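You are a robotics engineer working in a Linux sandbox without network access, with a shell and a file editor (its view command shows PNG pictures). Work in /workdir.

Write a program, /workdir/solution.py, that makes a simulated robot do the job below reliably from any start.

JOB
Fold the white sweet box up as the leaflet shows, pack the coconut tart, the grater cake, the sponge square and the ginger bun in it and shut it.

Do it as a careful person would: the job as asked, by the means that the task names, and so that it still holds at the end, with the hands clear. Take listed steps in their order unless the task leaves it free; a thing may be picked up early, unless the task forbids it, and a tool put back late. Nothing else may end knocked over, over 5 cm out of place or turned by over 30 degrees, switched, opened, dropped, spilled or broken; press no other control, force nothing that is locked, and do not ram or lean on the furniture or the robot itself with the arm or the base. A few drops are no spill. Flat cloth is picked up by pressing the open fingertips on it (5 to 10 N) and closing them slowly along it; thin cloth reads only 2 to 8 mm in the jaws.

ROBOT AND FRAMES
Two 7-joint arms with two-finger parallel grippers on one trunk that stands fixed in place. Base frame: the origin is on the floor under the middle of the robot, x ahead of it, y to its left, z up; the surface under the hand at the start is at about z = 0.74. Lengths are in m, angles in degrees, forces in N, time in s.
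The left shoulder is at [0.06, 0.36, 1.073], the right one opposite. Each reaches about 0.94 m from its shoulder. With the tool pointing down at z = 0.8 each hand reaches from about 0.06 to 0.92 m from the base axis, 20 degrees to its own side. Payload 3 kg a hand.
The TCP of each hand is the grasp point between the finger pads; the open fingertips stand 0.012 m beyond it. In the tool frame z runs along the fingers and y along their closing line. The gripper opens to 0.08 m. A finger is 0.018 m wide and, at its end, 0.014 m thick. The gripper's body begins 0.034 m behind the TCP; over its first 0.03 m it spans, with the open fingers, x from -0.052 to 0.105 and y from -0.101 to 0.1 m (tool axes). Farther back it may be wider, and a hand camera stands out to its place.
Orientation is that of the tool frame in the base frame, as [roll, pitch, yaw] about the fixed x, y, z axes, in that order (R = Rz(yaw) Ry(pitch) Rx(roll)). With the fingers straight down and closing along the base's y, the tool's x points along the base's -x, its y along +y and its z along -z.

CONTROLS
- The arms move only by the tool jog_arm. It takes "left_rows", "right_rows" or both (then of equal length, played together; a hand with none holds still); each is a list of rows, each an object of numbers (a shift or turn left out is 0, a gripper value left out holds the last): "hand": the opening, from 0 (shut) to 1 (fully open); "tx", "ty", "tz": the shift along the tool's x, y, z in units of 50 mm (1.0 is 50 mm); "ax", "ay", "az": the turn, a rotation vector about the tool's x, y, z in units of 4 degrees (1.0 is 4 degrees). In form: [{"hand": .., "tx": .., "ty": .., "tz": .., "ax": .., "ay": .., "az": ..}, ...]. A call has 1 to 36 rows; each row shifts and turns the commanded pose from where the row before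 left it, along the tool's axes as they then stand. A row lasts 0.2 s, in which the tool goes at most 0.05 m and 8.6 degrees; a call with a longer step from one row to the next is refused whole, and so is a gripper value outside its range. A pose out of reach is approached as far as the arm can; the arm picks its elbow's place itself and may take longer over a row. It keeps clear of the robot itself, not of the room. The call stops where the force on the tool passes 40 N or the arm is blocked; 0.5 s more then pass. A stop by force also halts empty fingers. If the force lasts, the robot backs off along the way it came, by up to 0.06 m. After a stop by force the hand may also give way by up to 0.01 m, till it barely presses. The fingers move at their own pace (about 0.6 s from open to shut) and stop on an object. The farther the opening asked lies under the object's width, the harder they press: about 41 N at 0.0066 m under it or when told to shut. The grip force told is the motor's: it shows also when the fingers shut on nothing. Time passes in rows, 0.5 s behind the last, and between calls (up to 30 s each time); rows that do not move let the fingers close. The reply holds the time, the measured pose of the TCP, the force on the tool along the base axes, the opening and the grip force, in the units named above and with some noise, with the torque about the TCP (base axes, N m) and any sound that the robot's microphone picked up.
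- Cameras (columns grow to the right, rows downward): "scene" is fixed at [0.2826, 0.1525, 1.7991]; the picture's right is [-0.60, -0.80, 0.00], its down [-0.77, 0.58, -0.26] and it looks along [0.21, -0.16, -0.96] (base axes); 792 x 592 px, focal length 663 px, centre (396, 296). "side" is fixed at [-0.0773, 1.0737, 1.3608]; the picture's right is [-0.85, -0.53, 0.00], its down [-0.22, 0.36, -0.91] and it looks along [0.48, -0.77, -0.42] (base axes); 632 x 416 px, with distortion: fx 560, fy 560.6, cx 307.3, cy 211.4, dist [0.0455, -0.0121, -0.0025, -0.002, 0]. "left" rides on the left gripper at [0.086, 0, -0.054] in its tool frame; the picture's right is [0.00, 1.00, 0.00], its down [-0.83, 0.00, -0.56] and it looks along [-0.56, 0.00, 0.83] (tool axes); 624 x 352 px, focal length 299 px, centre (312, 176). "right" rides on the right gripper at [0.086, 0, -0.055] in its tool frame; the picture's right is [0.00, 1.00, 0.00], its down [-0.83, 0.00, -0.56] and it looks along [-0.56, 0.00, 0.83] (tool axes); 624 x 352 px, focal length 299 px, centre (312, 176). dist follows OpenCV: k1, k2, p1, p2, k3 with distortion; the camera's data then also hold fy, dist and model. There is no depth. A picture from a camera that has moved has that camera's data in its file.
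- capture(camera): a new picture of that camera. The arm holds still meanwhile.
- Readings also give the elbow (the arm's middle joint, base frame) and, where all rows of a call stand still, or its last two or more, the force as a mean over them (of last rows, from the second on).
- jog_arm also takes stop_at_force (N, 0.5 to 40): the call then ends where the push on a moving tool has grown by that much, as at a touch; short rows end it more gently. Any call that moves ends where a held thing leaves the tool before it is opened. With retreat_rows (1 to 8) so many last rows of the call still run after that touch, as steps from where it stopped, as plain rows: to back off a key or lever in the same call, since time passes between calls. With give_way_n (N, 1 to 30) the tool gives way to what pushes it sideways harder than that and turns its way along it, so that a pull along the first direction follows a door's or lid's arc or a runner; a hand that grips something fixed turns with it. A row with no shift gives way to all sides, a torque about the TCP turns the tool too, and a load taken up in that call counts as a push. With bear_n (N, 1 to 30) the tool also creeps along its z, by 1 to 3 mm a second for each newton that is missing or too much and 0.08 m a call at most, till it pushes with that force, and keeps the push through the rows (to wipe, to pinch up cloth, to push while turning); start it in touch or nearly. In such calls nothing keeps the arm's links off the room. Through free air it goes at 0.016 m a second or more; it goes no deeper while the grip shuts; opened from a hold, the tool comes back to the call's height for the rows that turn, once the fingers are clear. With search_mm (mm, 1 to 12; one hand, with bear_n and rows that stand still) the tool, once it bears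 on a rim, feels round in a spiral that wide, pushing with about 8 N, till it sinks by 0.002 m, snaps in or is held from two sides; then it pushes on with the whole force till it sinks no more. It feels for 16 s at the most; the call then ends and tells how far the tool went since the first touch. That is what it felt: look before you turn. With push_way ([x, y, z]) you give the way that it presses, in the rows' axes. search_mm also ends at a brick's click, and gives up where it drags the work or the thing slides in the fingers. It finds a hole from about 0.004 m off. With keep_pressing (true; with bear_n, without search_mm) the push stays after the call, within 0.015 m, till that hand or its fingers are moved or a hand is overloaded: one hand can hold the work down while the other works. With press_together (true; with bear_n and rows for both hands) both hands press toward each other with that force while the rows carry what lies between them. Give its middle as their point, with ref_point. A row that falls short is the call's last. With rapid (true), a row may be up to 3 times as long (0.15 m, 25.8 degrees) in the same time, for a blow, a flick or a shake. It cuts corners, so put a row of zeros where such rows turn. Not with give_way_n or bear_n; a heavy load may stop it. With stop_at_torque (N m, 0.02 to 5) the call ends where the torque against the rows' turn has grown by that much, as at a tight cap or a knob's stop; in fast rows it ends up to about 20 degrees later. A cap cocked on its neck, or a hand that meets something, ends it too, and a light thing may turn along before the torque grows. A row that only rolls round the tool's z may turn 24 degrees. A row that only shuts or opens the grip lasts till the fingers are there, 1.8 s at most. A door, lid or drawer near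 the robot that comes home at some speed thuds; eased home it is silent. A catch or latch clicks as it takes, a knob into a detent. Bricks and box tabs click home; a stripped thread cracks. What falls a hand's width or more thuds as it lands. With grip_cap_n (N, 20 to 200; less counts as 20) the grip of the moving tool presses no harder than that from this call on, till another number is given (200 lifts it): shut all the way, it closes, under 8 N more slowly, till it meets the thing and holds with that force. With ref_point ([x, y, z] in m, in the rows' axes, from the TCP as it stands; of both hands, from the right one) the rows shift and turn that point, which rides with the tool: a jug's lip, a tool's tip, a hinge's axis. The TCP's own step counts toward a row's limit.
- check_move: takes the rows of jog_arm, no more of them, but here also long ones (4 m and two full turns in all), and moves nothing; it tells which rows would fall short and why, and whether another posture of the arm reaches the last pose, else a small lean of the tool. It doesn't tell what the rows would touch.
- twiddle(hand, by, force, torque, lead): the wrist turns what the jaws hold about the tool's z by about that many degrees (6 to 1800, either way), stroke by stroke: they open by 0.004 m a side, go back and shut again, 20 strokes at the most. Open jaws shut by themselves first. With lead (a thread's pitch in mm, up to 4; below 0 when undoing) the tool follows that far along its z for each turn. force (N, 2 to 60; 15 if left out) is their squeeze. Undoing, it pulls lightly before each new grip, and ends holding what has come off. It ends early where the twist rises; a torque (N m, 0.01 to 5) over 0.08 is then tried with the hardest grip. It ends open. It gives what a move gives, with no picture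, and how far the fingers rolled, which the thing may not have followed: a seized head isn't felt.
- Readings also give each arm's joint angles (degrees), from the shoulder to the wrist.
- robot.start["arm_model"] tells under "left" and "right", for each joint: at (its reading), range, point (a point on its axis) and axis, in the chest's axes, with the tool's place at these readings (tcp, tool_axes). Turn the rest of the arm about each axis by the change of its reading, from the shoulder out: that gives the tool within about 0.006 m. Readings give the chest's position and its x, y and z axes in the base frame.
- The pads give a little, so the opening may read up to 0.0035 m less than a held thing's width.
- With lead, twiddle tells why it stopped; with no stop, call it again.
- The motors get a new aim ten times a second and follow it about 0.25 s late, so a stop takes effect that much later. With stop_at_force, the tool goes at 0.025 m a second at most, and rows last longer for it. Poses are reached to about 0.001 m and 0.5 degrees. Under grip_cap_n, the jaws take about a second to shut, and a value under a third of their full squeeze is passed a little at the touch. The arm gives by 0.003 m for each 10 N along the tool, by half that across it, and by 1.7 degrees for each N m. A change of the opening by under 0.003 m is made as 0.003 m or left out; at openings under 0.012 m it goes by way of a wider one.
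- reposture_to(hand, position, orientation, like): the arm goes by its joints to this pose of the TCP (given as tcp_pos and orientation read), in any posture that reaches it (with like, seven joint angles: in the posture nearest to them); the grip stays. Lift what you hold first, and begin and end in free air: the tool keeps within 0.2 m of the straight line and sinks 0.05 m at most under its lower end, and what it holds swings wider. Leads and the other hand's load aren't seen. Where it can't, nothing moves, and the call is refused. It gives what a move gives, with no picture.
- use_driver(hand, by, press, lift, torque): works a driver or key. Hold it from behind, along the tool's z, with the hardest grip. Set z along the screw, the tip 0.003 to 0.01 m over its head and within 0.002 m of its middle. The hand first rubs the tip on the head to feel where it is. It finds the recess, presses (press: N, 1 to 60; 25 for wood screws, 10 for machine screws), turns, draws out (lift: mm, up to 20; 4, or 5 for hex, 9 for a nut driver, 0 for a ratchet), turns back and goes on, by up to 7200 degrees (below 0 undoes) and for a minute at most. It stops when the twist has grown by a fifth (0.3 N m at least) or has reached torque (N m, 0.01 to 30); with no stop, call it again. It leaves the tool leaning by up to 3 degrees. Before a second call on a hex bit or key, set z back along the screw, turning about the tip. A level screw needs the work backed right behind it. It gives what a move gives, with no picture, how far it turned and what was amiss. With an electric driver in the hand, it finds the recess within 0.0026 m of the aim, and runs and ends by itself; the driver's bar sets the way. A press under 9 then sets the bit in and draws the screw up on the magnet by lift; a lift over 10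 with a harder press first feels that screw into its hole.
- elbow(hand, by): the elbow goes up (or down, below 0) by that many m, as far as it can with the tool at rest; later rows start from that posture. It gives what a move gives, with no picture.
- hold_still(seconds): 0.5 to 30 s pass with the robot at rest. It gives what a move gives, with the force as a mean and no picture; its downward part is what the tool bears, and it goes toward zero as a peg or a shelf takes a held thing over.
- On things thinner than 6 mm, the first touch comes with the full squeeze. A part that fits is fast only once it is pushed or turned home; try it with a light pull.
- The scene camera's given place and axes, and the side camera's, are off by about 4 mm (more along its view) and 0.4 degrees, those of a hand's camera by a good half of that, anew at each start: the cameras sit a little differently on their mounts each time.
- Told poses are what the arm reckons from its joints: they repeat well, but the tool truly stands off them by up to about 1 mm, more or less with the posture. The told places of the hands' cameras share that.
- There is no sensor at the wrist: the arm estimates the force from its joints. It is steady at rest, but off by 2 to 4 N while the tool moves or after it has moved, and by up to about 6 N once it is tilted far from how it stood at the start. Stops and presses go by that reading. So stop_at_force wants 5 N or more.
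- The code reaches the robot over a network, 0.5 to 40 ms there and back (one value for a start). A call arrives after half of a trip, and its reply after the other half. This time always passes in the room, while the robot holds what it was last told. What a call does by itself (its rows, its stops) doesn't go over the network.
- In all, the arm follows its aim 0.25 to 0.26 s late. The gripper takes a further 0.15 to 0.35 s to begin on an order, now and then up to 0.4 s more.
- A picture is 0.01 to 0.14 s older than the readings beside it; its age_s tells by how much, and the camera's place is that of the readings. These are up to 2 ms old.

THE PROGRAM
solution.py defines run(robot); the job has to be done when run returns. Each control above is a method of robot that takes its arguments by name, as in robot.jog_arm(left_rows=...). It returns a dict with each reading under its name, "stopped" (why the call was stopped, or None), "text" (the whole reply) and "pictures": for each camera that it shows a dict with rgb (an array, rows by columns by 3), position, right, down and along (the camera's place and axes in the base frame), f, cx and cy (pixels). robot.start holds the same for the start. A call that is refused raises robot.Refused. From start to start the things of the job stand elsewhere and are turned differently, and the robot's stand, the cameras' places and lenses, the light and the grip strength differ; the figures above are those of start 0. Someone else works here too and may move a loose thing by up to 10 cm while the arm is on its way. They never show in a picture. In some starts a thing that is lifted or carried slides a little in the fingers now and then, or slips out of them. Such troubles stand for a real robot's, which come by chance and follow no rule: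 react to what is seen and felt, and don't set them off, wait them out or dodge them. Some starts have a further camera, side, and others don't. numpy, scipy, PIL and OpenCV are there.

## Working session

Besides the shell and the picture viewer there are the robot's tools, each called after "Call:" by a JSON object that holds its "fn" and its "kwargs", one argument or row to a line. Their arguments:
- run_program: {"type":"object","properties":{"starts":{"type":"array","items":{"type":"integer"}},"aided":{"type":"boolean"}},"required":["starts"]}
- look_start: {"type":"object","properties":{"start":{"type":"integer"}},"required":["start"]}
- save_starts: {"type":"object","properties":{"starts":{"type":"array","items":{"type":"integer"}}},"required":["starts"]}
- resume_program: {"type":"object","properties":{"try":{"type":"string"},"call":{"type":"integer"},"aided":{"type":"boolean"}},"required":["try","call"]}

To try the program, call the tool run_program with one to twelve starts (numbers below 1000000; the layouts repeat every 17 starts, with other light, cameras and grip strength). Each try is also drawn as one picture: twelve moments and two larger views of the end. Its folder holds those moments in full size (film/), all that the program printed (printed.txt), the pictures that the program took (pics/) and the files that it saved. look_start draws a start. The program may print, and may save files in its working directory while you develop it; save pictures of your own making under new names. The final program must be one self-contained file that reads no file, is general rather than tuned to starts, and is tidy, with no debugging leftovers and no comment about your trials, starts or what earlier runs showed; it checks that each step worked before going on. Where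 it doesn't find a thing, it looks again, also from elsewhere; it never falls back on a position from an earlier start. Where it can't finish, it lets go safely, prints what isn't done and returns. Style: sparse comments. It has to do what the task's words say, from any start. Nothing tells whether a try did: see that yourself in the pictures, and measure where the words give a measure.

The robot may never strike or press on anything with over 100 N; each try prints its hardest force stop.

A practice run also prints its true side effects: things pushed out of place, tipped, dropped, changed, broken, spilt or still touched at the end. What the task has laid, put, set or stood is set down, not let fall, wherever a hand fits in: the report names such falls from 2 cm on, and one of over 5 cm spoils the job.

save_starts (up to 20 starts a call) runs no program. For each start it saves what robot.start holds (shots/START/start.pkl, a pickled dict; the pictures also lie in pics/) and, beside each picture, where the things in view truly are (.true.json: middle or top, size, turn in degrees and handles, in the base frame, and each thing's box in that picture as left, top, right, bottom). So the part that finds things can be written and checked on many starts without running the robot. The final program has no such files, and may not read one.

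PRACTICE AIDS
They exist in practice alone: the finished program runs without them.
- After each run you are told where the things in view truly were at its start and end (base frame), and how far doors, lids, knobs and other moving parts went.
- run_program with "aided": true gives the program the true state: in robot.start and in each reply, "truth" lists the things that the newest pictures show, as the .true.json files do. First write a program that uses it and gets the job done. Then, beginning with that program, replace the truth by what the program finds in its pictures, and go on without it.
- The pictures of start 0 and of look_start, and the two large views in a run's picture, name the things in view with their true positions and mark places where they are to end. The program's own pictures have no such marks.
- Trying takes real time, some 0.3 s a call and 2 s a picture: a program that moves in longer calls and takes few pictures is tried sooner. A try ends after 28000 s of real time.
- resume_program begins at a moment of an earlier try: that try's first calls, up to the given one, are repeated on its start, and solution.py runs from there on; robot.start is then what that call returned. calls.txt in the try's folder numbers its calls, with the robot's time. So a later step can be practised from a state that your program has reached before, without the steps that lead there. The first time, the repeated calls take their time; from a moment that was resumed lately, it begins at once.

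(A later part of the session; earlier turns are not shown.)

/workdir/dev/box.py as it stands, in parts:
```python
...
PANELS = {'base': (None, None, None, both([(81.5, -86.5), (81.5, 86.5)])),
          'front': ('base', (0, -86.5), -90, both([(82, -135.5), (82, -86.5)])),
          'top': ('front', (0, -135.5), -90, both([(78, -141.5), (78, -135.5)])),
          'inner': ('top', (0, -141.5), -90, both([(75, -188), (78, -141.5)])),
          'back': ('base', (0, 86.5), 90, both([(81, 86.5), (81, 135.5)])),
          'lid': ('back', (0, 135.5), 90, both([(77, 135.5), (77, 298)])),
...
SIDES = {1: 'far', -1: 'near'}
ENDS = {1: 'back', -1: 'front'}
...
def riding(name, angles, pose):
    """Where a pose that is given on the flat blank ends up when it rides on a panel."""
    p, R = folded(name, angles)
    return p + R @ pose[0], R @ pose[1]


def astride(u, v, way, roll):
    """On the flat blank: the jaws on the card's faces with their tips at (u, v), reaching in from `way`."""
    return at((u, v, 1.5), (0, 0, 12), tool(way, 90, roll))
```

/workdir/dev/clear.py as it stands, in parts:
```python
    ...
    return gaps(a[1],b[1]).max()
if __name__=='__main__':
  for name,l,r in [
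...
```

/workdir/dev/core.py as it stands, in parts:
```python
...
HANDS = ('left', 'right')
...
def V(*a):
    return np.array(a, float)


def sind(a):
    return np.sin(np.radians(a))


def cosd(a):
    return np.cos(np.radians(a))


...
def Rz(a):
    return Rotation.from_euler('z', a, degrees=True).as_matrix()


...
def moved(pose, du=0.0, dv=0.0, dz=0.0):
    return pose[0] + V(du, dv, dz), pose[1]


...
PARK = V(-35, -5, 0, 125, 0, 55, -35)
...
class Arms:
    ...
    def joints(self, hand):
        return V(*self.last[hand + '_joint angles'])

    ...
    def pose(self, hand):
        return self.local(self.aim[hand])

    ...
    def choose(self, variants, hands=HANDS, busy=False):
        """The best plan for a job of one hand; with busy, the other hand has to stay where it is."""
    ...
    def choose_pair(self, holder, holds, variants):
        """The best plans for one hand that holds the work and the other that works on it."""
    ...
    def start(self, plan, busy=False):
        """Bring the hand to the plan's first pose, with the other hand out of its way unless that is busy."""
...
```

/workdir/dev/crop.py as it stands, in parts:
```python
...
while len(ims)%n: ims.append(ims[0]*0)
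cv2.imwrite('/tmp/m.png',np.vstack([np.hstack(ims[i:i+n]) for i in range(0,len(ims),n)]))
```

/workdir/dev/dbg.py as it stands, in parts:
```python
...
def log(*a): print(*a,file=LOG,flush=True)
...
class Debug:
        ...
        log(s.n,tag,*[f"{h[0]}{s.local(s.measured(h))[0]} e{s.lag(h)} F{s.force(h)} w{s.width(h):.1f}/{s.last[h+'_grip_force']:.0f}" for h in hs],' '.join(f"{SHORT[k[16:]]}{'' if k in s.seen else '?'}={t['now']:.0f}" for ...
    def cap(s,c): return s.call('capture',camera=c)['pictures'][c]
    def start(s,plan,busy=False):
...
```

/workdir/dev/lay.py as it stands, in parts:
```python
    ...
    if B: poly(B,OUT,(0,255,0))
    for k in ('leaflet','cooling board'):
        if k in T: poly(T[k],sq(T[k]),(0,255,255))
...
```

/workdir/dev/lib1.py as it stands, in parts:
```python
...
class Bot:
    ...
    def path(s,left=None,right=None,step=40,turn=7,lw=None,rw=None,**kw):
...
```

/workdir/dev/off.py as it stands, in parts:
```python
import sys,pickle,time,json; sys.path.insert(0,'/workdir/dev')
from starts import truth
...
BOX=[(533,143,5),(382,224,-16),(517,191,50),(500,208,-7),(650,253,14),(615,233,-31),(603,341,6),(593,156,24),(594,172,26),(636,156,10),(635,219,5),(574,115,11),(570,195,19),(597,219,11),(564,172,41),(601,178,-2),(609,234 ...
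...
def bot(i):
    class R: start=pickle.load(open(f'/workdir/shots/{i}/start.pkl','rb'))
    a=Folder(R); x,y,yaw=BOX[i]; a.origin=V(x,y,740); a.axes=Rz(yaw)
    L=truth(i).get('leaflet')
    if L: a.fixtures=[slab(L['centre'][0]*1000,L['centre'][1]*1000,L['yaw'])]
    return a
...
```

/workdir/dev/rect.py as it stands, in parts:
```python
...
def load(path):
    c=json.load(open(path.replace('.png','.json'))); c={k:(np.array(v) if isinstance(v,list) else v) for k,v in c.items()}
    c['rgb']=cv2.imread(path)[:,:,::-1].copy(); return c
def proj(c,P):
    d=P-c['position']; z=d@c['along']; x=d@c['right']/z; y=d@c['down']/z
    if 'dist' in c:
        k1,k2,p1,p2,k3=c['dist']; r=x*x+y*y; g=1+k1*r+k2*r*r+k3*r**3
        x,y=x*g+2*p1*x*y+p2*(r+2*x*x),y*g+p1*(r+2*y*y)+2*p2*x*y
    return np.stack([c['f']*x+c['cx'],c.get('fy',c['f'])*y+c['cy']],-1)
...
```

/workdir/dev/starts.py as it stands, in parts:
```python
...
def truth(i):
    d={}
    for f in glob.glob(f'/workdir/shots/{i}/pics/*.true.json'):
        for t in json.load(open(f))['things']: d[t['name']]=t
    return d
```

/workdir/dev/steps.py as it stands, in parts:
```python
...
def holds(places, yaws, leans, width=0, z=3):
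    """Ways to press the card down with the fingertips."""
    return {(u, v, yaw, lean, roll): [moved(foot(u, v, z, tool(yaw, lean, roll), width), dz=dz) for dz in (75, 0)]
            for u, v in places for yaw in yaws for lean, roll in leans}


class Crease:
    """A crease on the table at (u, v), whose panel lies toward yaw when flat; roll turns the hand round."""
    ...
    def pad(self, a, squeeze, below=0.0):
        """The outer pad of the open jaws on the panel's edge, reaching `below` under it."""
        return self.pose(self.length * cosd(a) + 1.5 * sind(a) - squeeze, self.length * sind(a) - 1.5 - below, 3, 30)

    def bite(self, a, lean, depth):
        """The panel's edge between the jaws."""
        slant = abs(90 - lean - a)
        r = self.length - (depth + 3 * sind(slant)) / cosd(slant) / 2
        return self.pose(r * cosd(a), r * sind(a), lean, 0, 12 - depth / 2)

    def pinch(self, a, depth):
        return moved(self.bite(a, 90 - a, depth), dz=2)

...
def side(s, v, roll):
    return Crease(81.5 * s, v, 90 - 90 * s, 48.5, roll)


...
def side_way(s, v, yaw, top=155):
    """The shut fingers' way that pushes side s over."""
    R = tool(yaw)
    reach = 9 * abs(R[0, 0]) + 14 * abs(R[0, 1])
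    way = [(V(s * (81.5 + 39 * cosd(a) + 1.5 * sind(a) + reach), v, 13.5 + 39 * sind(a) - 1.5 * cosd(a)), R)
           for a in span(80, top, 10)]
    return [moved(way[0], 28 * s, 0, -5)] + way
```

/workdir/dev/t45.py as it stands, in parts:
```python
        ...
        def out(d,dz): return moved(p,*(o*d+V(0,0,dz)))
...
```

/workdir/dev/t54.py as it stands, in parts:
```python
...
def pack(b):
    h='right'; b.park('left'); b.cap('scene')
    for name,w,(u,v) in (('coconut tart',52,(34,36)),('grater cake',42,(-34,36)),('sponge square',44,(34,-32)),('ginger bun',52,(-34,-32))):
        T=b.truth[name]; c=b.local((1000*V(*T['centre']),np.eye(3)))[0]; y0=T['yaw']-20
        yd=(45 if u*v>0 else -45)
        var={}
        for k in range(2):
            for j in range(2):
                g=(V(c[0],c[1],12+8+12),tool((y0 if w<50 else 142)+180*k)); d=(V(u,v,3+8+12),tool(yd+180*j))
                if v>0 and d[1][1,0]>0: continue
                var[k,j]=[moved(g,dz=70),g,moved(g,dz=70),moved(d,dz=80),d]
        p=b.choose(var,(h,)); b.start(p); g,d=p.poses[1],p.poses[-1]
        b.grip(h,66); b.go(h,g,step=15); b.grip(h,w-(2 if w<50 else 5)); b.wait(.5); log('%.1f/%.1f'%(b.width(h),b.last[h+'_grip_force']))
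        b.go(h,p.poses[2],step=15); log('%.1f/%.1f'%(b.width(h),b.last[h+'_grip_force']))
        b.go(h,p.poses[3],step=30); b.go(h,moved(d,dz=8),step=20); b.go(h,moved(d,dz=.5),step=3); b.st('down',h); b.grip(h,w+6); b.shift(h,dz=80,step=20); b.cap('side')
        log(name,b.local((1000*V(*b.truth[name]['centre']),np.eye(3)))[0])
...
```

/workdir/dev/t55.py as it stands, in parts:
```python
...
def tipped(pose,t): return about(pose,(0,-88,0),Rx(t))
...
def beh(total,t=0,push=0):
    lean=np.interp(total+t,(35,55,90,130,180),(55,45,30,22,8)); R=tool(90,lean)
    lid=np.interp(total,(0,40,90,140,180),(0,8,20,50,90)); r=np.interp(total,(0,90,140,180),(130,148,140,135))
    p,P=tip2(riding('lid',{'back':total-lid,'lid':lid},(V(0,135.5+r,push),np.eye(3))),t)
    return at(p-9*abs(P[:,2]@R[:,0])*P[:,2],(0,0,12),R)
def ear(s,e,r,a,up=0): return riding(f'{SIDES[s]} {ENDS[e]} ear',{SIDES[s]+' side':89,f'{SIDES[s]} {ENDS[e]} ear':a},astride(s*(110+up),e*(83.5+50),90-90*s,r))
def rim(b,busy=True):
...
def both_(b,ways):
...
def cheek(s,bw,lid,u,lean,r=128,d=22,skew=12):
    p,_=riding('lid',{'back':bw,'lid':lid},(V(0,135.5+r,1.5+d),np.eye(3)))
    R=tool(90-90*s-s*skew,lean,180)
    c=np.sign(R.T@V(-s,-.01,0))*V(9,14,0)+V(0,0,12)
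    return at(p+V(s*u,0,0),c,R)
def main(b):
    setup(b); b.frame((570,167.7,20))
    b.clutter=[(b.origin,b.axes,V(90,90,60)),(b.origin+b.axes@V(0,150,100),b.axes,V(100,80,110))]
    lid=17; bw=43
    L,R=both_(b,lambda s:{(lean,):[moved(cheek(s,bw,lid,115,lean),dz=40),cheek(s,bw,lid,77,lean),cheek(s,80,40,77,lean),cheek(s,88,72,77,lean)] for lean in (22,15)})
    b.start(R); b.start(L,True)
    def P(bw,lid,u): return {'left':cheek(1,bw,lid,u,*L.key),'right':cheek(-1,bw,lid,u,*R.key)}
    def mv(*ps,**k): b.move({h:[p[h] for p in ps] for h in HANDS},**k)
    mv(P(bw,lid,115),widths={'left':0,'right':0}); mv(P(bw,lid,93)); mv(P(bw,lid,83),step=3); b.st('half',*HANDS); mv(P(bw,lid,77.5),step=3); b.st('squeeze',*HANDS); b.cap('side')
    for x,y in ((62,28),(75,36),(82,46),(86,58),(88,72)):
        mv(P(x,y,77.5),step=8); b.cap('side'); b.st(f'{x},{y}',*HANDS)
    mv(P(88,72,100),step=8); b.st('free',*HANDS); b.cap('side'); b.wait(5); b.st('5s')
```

View /workdir/runs/083_start3/film.png

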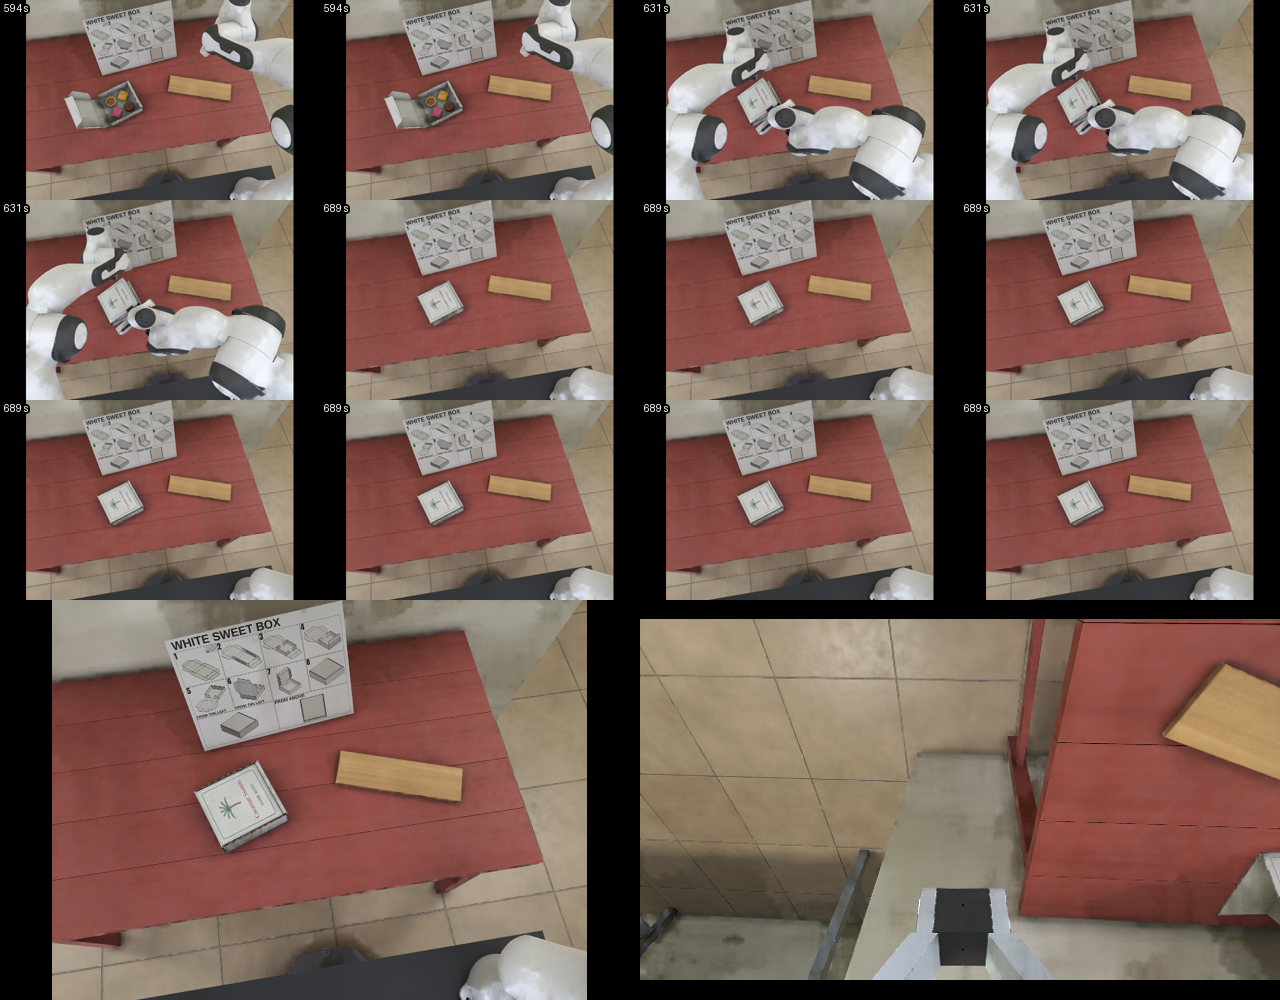

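```bash
cd /workdir && cat dev/rect.py dev/starts.py && cat > dev/lay2.py <<'E'
import sys,pickle,cv2,numpy as np; sys.path.insert(0,'/workdir/dev')
from starts import truth
exec(open('/workdir/dev/off.py').read())
def proj(c,P):
    d=P/1000-np.array(c['position']); z=d@c['along']; return c['cx']+c['f']*(d@c['right'])/z, c['cy']+c['f']*(d@c['down'])/z
ims=[]
k=3.6
for i in range(17):
    s=pickle.load(open(f'shots/{i}/start.pkl','rb')); c=s['pictures']['scene']
    X,Y=np.meshgrid(np.arange(1100,150,-k),np.arange(750,-550,-k),indexing='ij')
    x,y=proj(c,np.stack([X,Y,X*0+740],-1)); im=cv2.remap(c['rgb'],x.astype('f4'),y.astype('f4'),1)[...,::-1].copy()
    px=lambda P: np.round(np.stack([(750-P[...,1])/k,(1100-P[...,0])/k],-1)).astype(np.int32)
    bx,by,yaw=BOX[i]
    for n,p in PANELS.items():
        P=np.array([(*q,0) for q in p[3]])@Rz(yaw).T+V(bx,by,0); cv2.polylines(im,[px(P)],True,(255,0,0),1)
    T=truth(i)
    for n,col in (('leaflet',(0,255,0)),('cooling board',(0,255,255))):
        if n in T:
            t=T[n]; P=np.array([(a*t['size'][0]*500,b*t['size'][1]*500,0) for a,b in ((1,1),(1,-1),(-1,-1),(-1,1))])@Rz(t['yaw']).T+V(*t['centre'])*1000; cv2.polylines(im,[px(P)],True,col,1)
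    cv2.circle(im,tuple(map(int,px(V(570,167,0)))),3,(0,0,255),-1)
    cv2.putText(im,str(i),(5,20),0,.7,(255,255,255),2); ims.append(im)
while len(ims)%5: ims.append(ims[0]*0)
cv2.imwrite('/tmp/m.png',np.vstack([np.hstack(ims[i:i+5]) for i in range(0,len(ims),5)]))
for i in range(17):
    T=truth(i); print(i,[(n[:4],T[n]['centre'][:2],T[n]['yaw']) for n in ('leaflet','cooling board') if n in T])
E
python dev/lay2.py
```

```text
import numpy as np, cv2, json, sys
def load(path):
    c=json.load(open(path.replace('.png','.json'))); c={k:(np.array(v) if isinstance(v,list) else v) for k,v in c.items()}
    c['rgb']=cv2.imread(path)[:,:,::-1].copy(); return c
def proj(c,P):
    d=P-c['position']; z=d@c['along']; x=d@c['right']/z; y=d@c['down']/z
    if 'dist' in c:
        k1,k2,p1,p2,k3=c['dist']; r=x*x+y*y; g=1+k1*r+k2*r*r+k3*r**3
        x,y=x*g+2*p1*x*y+p2*(r+2*x*x),y*g+p1*(r+2*y*y)+2*p2*x*y
    return np.stack([c['f']*x+c['cx'],c.get('fy',c['f'])*y+c['cy']],-1)
def rect(c,o,yaw,ur,vr,res,z=0.743):
    u=np.arange(ur[0],ur[1],res); v=np.arange(vr[0],vr[1],res)
    V,U=np.meshgrid(v,u); a=np.radians(yaw)
    P=np.stack([o[0]+U*np.cos(a)-V*np.sin(a),o[1]+U*np.sin(a)+V*np.cos(a),U*0+z],-1)
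    m=(proj(c,P)-0.5).astype(np.float32)
    return cv2.remap(c['rgb'],m[...,0],m[...,1],cv2.INTER_CUBIC)
import json,glob
def truth(i):
    d={}
    for f in glob.glob(f'/workdir/shots/{i}/pics/*.true.json'):
        for t in json.load(open(f))['things']: d[t['name']]=t
    return d
0 [('cool', [0.61, -0.214], 9.0)]
1 [('leaf', [0.752, 0.352], -87.0), ('cool', [0.606, -0.134], -162.0)]
2 [('leaf', [0.865, 0.16], -100.0), ('cool', [0.58, -0.14], -87.0)]
3 [('leaf', [0.872, 0.054], -83.0), ('cool', [0.596, -0.249], 162.0)]
4 [('cool', [0.609, -0.241], 177.0)]
5 []
6 [('cool', [0.649, 0.013], 108.0)]
7 [('leaf', [0.87, 0.169], -83.0), ('cool', [0.612, -0.3], -154.0)]
8 [('cool', [0.728, -0.108], -78.0)]
9 []
10 []
11 [('cool', [0.553, -0.265], -12.0)]
12 []
13 [('cool', [0.715, -0.152], -83.0)]
14 [('leaf', [0.892, 0.222], -89.0), ('cool', [0.597, -0.168], -61.0)]
15 [('cool', [0.678, -0.116], -103.0)]
16 []
```

View /tmp/m.png

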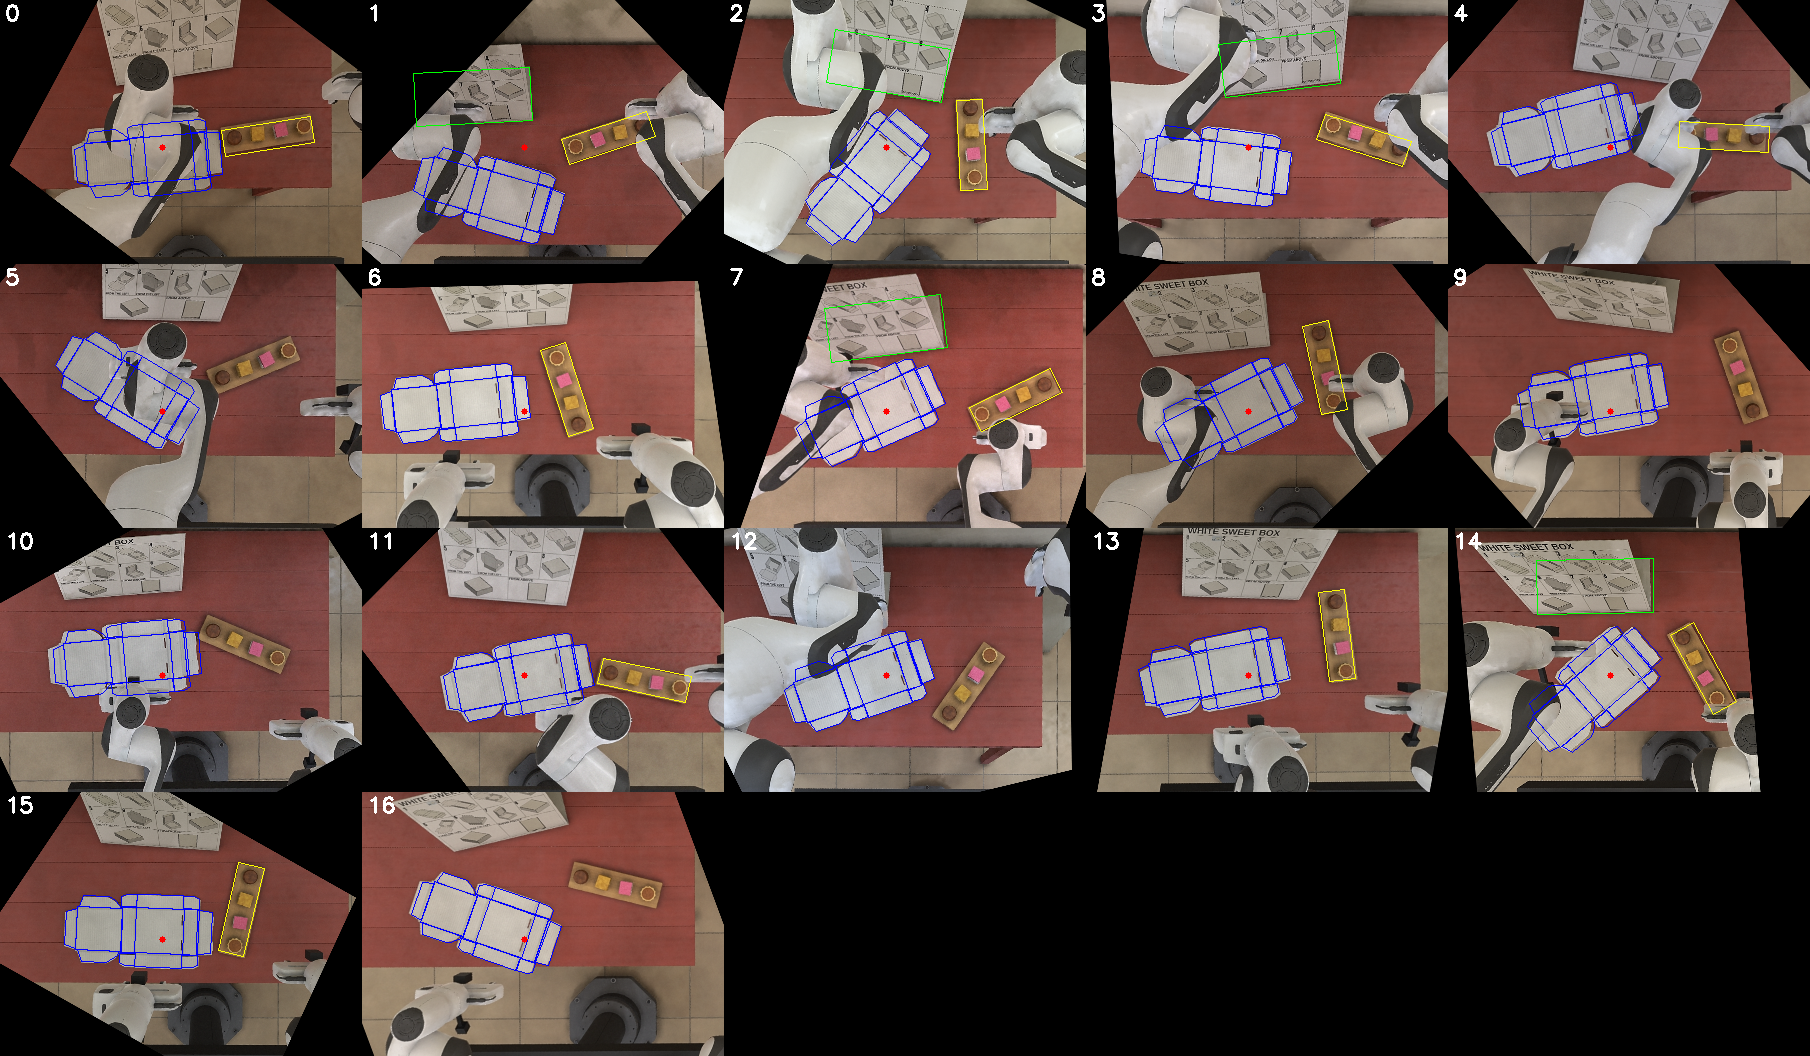

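```bash
cd /workdir && cat > dev/maps.py <<'E'
import os; os.environ['OMP_NUM_THREADS']='1'; os.environ['OPENBLAS_NUM_THREADS']='1'
exec(open('/workdir/dev/off.py').read())
s=open('/workdir/dev/t55.py').read(); exec(s[:s.index('def main(b):')])
from multiprocessing import Pool
B=bot(3); B.fixtures=[]
for h in HANDS: B.last[h+'_joint angles']=PARK
def tilt(c,t): return moved(c.pinch(90,11),163*(cosd(t)-1),0,163*sind(t))
def ear(s,e,r,a,up=0): return riding(f'{SIDES[s]} {ENDS[e]} ear',{SIDES[s]+' side':84,f'{SIDES[s]} {ENDS[e]} ear':a},astride(s*(110+up),e*(83.5+48),90-90*s,r))
def carry(r,f,t): return moved(riding('inner',{'front':f,'top':t},astride(0,-177,-90,r+90)),dz=1)
def pr(holder,hs,ws): return B.choose_pair(holder,hs,ws)[0].shared
PIN=lambda: {l:[moved(g,dz=60),g,tipped(g,12)] for l in (0,) for g in [Crease(0,-83.5,-90,50,0).pose(0,26,0)]}
def wing(u,v,yaw,L): return pr('right',PIN(),{r:[c.pose(35,130,0),c.pinch(70,15),c.pinch(122,15),c.pose(-30,5,0)] for r in (0,180) for c in [Crease(u,v,yaw,L,r)]})
def sq(bw,lid):
    try: L,R=both_(B,lambda s:{(lean,):[moved(cheek(s,bw,lid,110,lean),dz=40),cheek(s,bw,lid,77,lean),cheek(s,80,40,77,lean),cheek(s,88,72,77,lean)] for lean in (22,15)})
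    except TypeError: raise Trouble
    return L.shared
JOBS={
'stroke':lambda: pr('right',holds([(-45,-45)],(225,),((25,180),),70),{r:[moved(c.pad(0,-6),dz=75),c.pad(0,7),c.pad(55,2),c.bite(22,22,11),c.pinch(90,11)] for r in (0,180) for c in [side(1,25,r)]}),
'tilt':lambda: pr('right',holds([(-104,-45)],(225,),((25,180),)),{r:[c.pinch(90,11),tilt(c,46)] for r in (0,180) for c in [side(1,25,r)]}),
'nearflip':lambda: B.choose({r:[moved(c.bite(22,22,11),dz=70),c.bite(22,22,11),c.pinch(70,11),c.pinch(105,11)] for r in (0,180) for c in [side(-1,0,r)]}).room,
'over':lambda: pr('right',holds([(0,-174)],(-90,),((10,0),(5,180)),70),{y:[moved(side_way(1,10,y)[0],dz=60)]+[side_way(s,10,y)[k] for s in (1,-1) for k in (0,-1)] for y in (90,-90)}),
'backear':lambda: min(pr('right',holds([(0,-174)],(-90,),((10,0),(5,180)),70),{r:[ear(s,1,r,0,60)]+[ear(s,1,r,a) for a in (0,80,158)] for r in (90,-90)}) for s in (1,-1)),
'frontear':lambda: min(pr('left',holds([(0,126)],(90,),((18,180),(25,0)),70),{r:[ear(s,-1,r,0,60)]+[ear(s,-1,r,a) for a in (0,70,108)] for r in (90,-90)}) for s in (1,-1)),
'front':lambda: pr('left',holds([(0,126)],(90,),((18,180),(25,0)),70),{r:[moved(c.pad(0,-5),dz=75),c.pad(0,7),c.bite(25,22,11),carry(r,0,68),carry(r,78,32),F.pose(0,30,0)] for r in (0,180) for c,F in [(Crease(0,-135.5,-90,52.5,r),Crease(0,-86.5,-90,101.5,r))]}),
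'flap':lambda: wing(0,298,90,40),'farwing':lambda: wing(77,235,0,41),'nearwing':lambda: wing(-77,235,180,41),
'raise':lambda: pr('right',PIN(),{0:[moved(beh(-22,30),dv=50,dz=20),beh(-22,30),beh(8,30),beh(45),beh(84)]}),
'sq43':lambda: sq(43,17),'sq35':lambda: sq(35,8)}
def one(a):
    j,x,y,yaw=a; B.origin=V(x,y,740); B.axes=Rz(yaw)
    try: return JOBS[j]()
    except Trouble: return -1
if __name__=='__main__':
  XS=(400,460,520,580,640); YS=(320,240,160,80); W=(-20,0,20,40)
  with Pool(2) as P:
    for j in sys.argv[1:] or JOBS:
        t=time.time(); r=np.reshape(P.map(one,[(j,x,y,w) for x in XS for w in W for y in YS]),(5,4,4))
        print(j,'%.0fs'%(time.time()-t),'| yaw',W,'y',YS)
        for x,row in list(zip(XS,r))[::-1]: print(x,' | '.join(' '.join('%2.0f'%min(v,99) if v>0 else ' .' for v in q) for q in row),flush=True)
E
timeout 570 python dev/maps.py
```

```text
stroke 8s | yaw (-20, 0, 20, 40) y (320, 240, 160, 80)
640 21  .  .  . | 25 26  .  . | 26 26 26 26 | 26 26 26 26
580 26 26 24  . | 26 26 26 26 | 26 26 26 26 | 26 26 26 26
520 26 26 26 26 | 26 26 26 26 | 26 26 26 26 | 26 26 26 26
460 26 26 26 26 | 26 26 26 26 | 26 26 26 26 | 26 26 26 26
400 26 26 26 26 | 26 26 26 24 | 26 26 26 26 | 26 26 26 26
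tilt 3s | yaw (-20, 0, 20, 40) y (320, 240, 160, 80)
640 41 41 41 41 | 41 41 41 41 | 41 41 41 41 | 41 41 41 41
580 41 41 41 41 | 41 41 41 41 | 41 41 41 41 | 41 41 41 41
520 41 41 41 41 | 41 41 41 41 | 41 41 41 41 | 41 41 41 41
460 41 41 41 41 | 41 41 41 41 | 41 41 41 26 | 41 41 41 41
400 41 41 41 41 | 41 41 41 41 | 40 41 32  1 | 35 40 41 41
nearflip 6s | yaw (-20, 0, 20, 40) y (320, 240, 160, 80)
640 47 41 47 49 | 30 44 49 49 | 49 49 49 49 | 49 49 49 49
580 49 49 49 49 | 49 49 49 49 | 38 49 49 49 | 49 49 49 49
520 43 49 49 49 | 44 49 49 49 | 47 49 49 49 | 49 49 49 49
460  5 40 49 49 | 28 39 49 49 | 49 49 49 49 | 49 49 49 41
400  .  .  1 49 |  .  . 47 49 |  . 49 49 49 | 45 49 49 49
over 9s | yaw (-20, 0, 20, 40) y (320, 240, 160, 80)
640 41 41 43 40 | 41 40 43 43 |  . 43 42 42 |  .  . 12 20
580 41 44 40 41 | 45 41 41 41 | 40 43 41 40 |  . 32 38 38
520 40 41 45 45 | 43 40 43 42 | 44 43 40 45 | 40 41 39 46
460 28 32 44 43 | 22 34 40 51 | 29 40 40 40 | 39 40 41 44
400  .  . 18 43 |  .  . 28 40 |  . 16 39 41 | 14 38 42 42
backear 13s | yaw (-20, 0, 20, 40) y (320, 240, 160, 80)
640 41 42 43 41 | 43 43 43 41 |  . 42 40 40 |  .  . 25 39
580 46 44 40 40 | 42 43 42 51 | 41 40 41 41 |  . 38 40 40
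520 39 47 41 41 | 35 42 43 48 | 32 29 44 41 |  4 26 21 41
460 37 39 40 34 | 27 17 21 37 |  .  .  7 35 |  .  .  1 22
400  . 13 13 27 |  .  .  .  5 |  .  .  .  . |  .  .  .  6
frontear 9s | yaw (-20, 0, 20, 40) y (320, 240, 160, 80)
640  . 15 41 41 |  .  . 40 46 |  .  .  .  . |  .  .  .  .
580  . 42 39 40 |  . 41 40 47 |  .  . 47 47 |  .  .  . 17
520 44 40 42 40 |  3 40 41 47 |  . 45 47 47 |  .  . 39 43
460 46 44 41 38 | 45 43 42 47 |  . 40 40 38 |  .  . 36 40
400 44 47 46 41 | 47 39 39 41 | 22 10 12 32 |  .  . 11 39
front 9s | yaw (-20, 0, 20, 40) y (320, 240, 160, 80)
640  .  . 40 47 |  .  . 41 40 |  .  . 42 41 |  .  .  . 40
580  . 47 43 47 |  . 42 47 45 |  . 46 43 47 |  . 36 43 46
520  . 47 45 41 |  . 47 45 47 |  . 44 43 45 |  . 29 39 43
460 47 47 43 47 | 47 46 47 47 | 47 47 44 38 | 15 21 21 15
400 47 47 38 47 | 47 41 47 40 | 25  8 12 22 |  .  . 11 18
flap 4s | yaw (-20, 0, 20, 40) y (320, 240, 160, 80)
640  . 51 51 51 |  . 51 51 51 |  .  7 51 51 |  .  . 51 32
580 51 51 51 51 | 51 51 51 51 |  . 51 51 51 |  . 43 27  .
520 51 51 51 51 | 51 51 51 51 | 51 51 37 40 |  .  4  .  .
460 46 51 51 51 | 51 51 51 51 | 41 24 22 10 |  5  .  .  .
400 51 43 51 51 | 46 45 38 39 | 22 12  .  . |  .  .  .  .
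farwing 4s | yaw (-20, 0, 20, 40) y (320, 240, 160, 80)
640  .  .  .  . |  . 52 52 52 |  .  7 52 45 |  .  . 47 44
580 52 52 52 52 | 52 39 52 52 |  . 52 52 52 |  . 52 52 45
520 52 52 52 46 | 37 52 52 52 | 52 52 52 52 |  . 52 52 32
460 52 49 52 52 | 52 52 52 52 | 52 52 52 52 | 39 19 19 31
400 52 49 52 52 | 52 52 52 52 | 52 38 22 26 | 10  .  3  2
nearwing 4s | yaw (-20, 0, 20, 40) y (320, 240, 160, 80)
640  . 52 52 52 |  . 52 52 52 |  .  7 52 52 |  .  . 39 44
580 52 52 52 52 | 52 51 40 41 |  . 43 41 50 |  .  6 16 38
520 52 52 52 52 | 50 21 47 50 | 21  3  . 12 |  .  .  .  2
460 52 52 37 30 | 21 21 10 10 |  .  .  .  . |  .  .  .  .
400 44  . 21 21 | 11  .  .  . |  .  .  .  . |  .  .  .  .
raise 3s | yaw (-20, 0, 20, 40) y (320, 240, 160, 80)
640  .  . 73 73 |  . 73 73 73 |  .  7 73 73 |  .  . 45 36
580  . 73 73 73 | 67 73 73 73 |  . 73 73 73 |  . 37  7  .
520 73 73 73 73 | 73 73 73 73 | 73 73 62 47 |  .  1  .  .
460 73 73 73 73 | 73 73 73 73 | 57 39 23  6 |  8  .  .  .
400 73 73 73 73 | 73 53 41 43 | 35  8  .  . |  .  .  .  .
sq43 11s | yaw (-20, 0, 20, 40) y (320, 240, 160, 80)
640  .  .  .  . |  .  . 16 42 |  . 45 49 59 | 69 95 99 99
580  .  .  .  . |  .  . 42 39 |  . 42 61 88 | 41 62 99 99
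520  .  .  . 21 |  .  . 51 52 |  . 47 61 98 | 40 40 70 99
460  .  . 39 44 |  .  . 40 59 |  . 27 46 68 |  4  9 44 77
400  .  . 21 47 |  .  . 31 40 |  .  .  . 41 |  .  . 21 48
sq35 10s | yaw (-20, 0, 20, 40) y (320, 240, 160, 80)
640  .  .  .  . |  .  .  . 38 |  .  . 41 62 | 43 67 99 99
580  .  .  .  . |  .  . 31 43 |  . 43 61 90 | 43 48 87 99
520  .  .  . 25 |  .  . 43 45 |  . 41 41 94 | 24 41 40 86
460  .  .  . 51 |  .  . 33 45 |  .  . 40 48 |  .  . 22 46
400  .  .  . 44 |  .  .  . 41 |  .  .  .  . |  .  .  . 36
```

```bash
cd /workdir && cat > dev/col.py <<'E'
exec(open('/workdir/dev/off.py').read())
def proj(c,P):
    d=P/1000-np.array(c['position']); z=d@c['along']; return c['cx']+c['f']*(d@c['right'])/z, c['cy']+c['f']*(d@c['down'])/z
for i in range(17):
    s=pickle.load(open(f'shots/{i}/start.pkl','rb')); T=truth(i); out=[]
    for cam in ('scene','left','right'):
        c=s['pictures'][cam]; im=c['rgb'].astype(float)+3
        a=np.log(im[...,0]/im[...,1]); b=np.log(im[...,1]/im[...,2])
        m=(a>0.5)&(b<0.35); o=f"{cam[0]} T{np.median(a[m]):.2f},{np.median(b[m]):.2f},{np.median(im[...,0][m]):.0f}"
        def samp(P,tag):
            x,y=proj(c,P); ok=(x>3)&(y>3)&(x<a.shape[1]-3)&(y<a.shape[0]-3)
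            if ok.mean()<.5: return ''
            x,y=x[ok].astype(int),y[ok].astype(int); return f" {tag}{np.median(a[y,x]):.2f},{np.median(b[y,x]):.2f},{np.median(im[y,x,0]):.0f}"
        r=np.random.default_rng(0).uniform(-1,1,(200,3))*V(1,1,0)
        if cam!='right': o+=samp((r*70)@Rz(BOX[i][2]).T+V(*BOX[i][:2],743),'C')
        if cam=='scene' and i<9:
            for n in ('coconut tart','grater cake','sponge square','ginger bun'):
                if n in T: o+=samp(r*10+V(*T[n]['centre'])*1000+V(0,0,10),n[:2])
            if 'cooling board' in T: t=T['cooling board']; o+=samp((r*V(4,150,0)+V(38,0,6))@Rz(t['yaw']+(0 if 0 else 0)).T+V(*t['centre'])*1000,'B')
        out.append(o)
    print(i,' | '.join(out).replace('0.','.'))
print(s['pictures']['scene']['rgb'].shape,[ (round(pickle.load(open(f'shots/{i}/start.pkl','rb'))['pictures'][k]['f'])) for i in range(17) for k in ('scene','left')])
E
python dev/col.py; python -c "
import pickle
v=pickle.load(open('/workdir/runs/077_start3/views.pkl','rb')); print(type(v),len(v),[type(x) for x in v][:3])"
```

```text
0 s T.69,.21,109 C.08,.11,166 co.51,.52,109 gr.81,-.17,171 sp.36,.97,157 gi.50,.44,86 B.32,.44,116 | l T.64,.16,108 C.04,.09,159 | r T.68,.19,112
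1 s T.65,.12,117 C.05,.04,181 co.49,.49,125 gr.77,-.25,192 sp.31,.83,179 gi.39,.22,90 B.29,.37,149 | l T.59,.09,102 | r T.67,.15,110
2 s T.60,.12,135 C-.00,.05,204 co.43,.44,147 gr.69,-.25,217 sp.24,.84,200 gi.38,.28,107 B.23,.32,162 | l T.62,.13,116 | r T.67,.20,141
3 s T.61,.09,140 C.01,.02,206 co.45,.44,148 gr.71,-.28,224 sp.28,.80,194 gi.08,-.03,73 B.26,.36,165 | l T.61,.12,135 | r T.66,.14,154
4 s T.62,.08,122 C.01,.01,177 co.20,.20,152 gr.67,-.27,183 sp.25,.74,164 gi.35,.23,106 B.23,.30,136 | l T.64,.11,145 C.05,.05,204 | r T.62,.08,134
5 s T.62,.11,114 C.02,.02,171 co.45,.42,126 gr.72,-.25,189 sp.27,.79,175 gi.41,.29,91 | l T.61,.11,118 C.04,.05,181 | r T.66,.13,123
6 s T.59,.12,152 C.02,.05,215 co.46,.47,151 gr.72,-.25,231 sp.28,.85,205 gi.41,.29,119 B.27,.39,157 | l T.62,.11,141 C.03,.05,201 | r T.62,.12,151
7 s T.69,.11,153 C.08,.03,220 co.52,.46,157 gr.78,-.26,235 sp.33,.86,218 gi.46,.28,131 B.31,.38,179 | l T.61,.10,149 C.05,.04,223 | r T.64,.14,161
8 s T.66,.16,110 C.06,.09,161 co.51,.54,112 gr.78,-.21,171 sp.33,.91,160 gi.47,.38,85 B.30,.43,118 | l T.60,.12,115 C.02,.06,177 | r T.64,.13,119
9 s T.64,.16,126 C.05,.08,183 | l T.62,.13,139 C.04,.07,216 | r T.65,.16,149
10 s T.58,.07,126 C.00,.00,177 | l T.65,.12,143 C.07,.06,204 | r T.68,.13,122
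11 s T.63,.11,133 C.02,.03,190 | l T.62,.12,136 C.02,.04,196 | r T.63,.13,140
12 s T.58,.07,131 C-.02,-.01,189 | l T.55,.04,118 C-.04,-.03,178 | r T.65,.08,144
13 s T.60,.11,128 C.00,.04,182 | l T.64,.10,138 C.05,.04,191 | r T.66,.09,154
14 s T.64,.16,127 C.03,.07,196 | l T.61,.14,126 | r T.64,.16,115
15 s T.59,.13,120 C.01,.06,172 | l T.61,.10,112 C.01,.04,165 | r T.64,.12,147
16 s T.63,.14,141 C.04,.06,204 | l T.63,.13,131 C.04,.06,189 | r T.68,.16,114
(592, 792, 3) [663, 299, 727, 299, 560, 299, 659, 299, 813, 299, 604, 299, 627, 299, 813, 299, 813, 299, 813, 299, 813, 299, 609, 299, 684, 299, 583, 299, 681, 299, 755, 299, 813, 299]
<class 'list'> 4 [<class 'dict'>, <class 'dict'>, <class 'dict'>]
```

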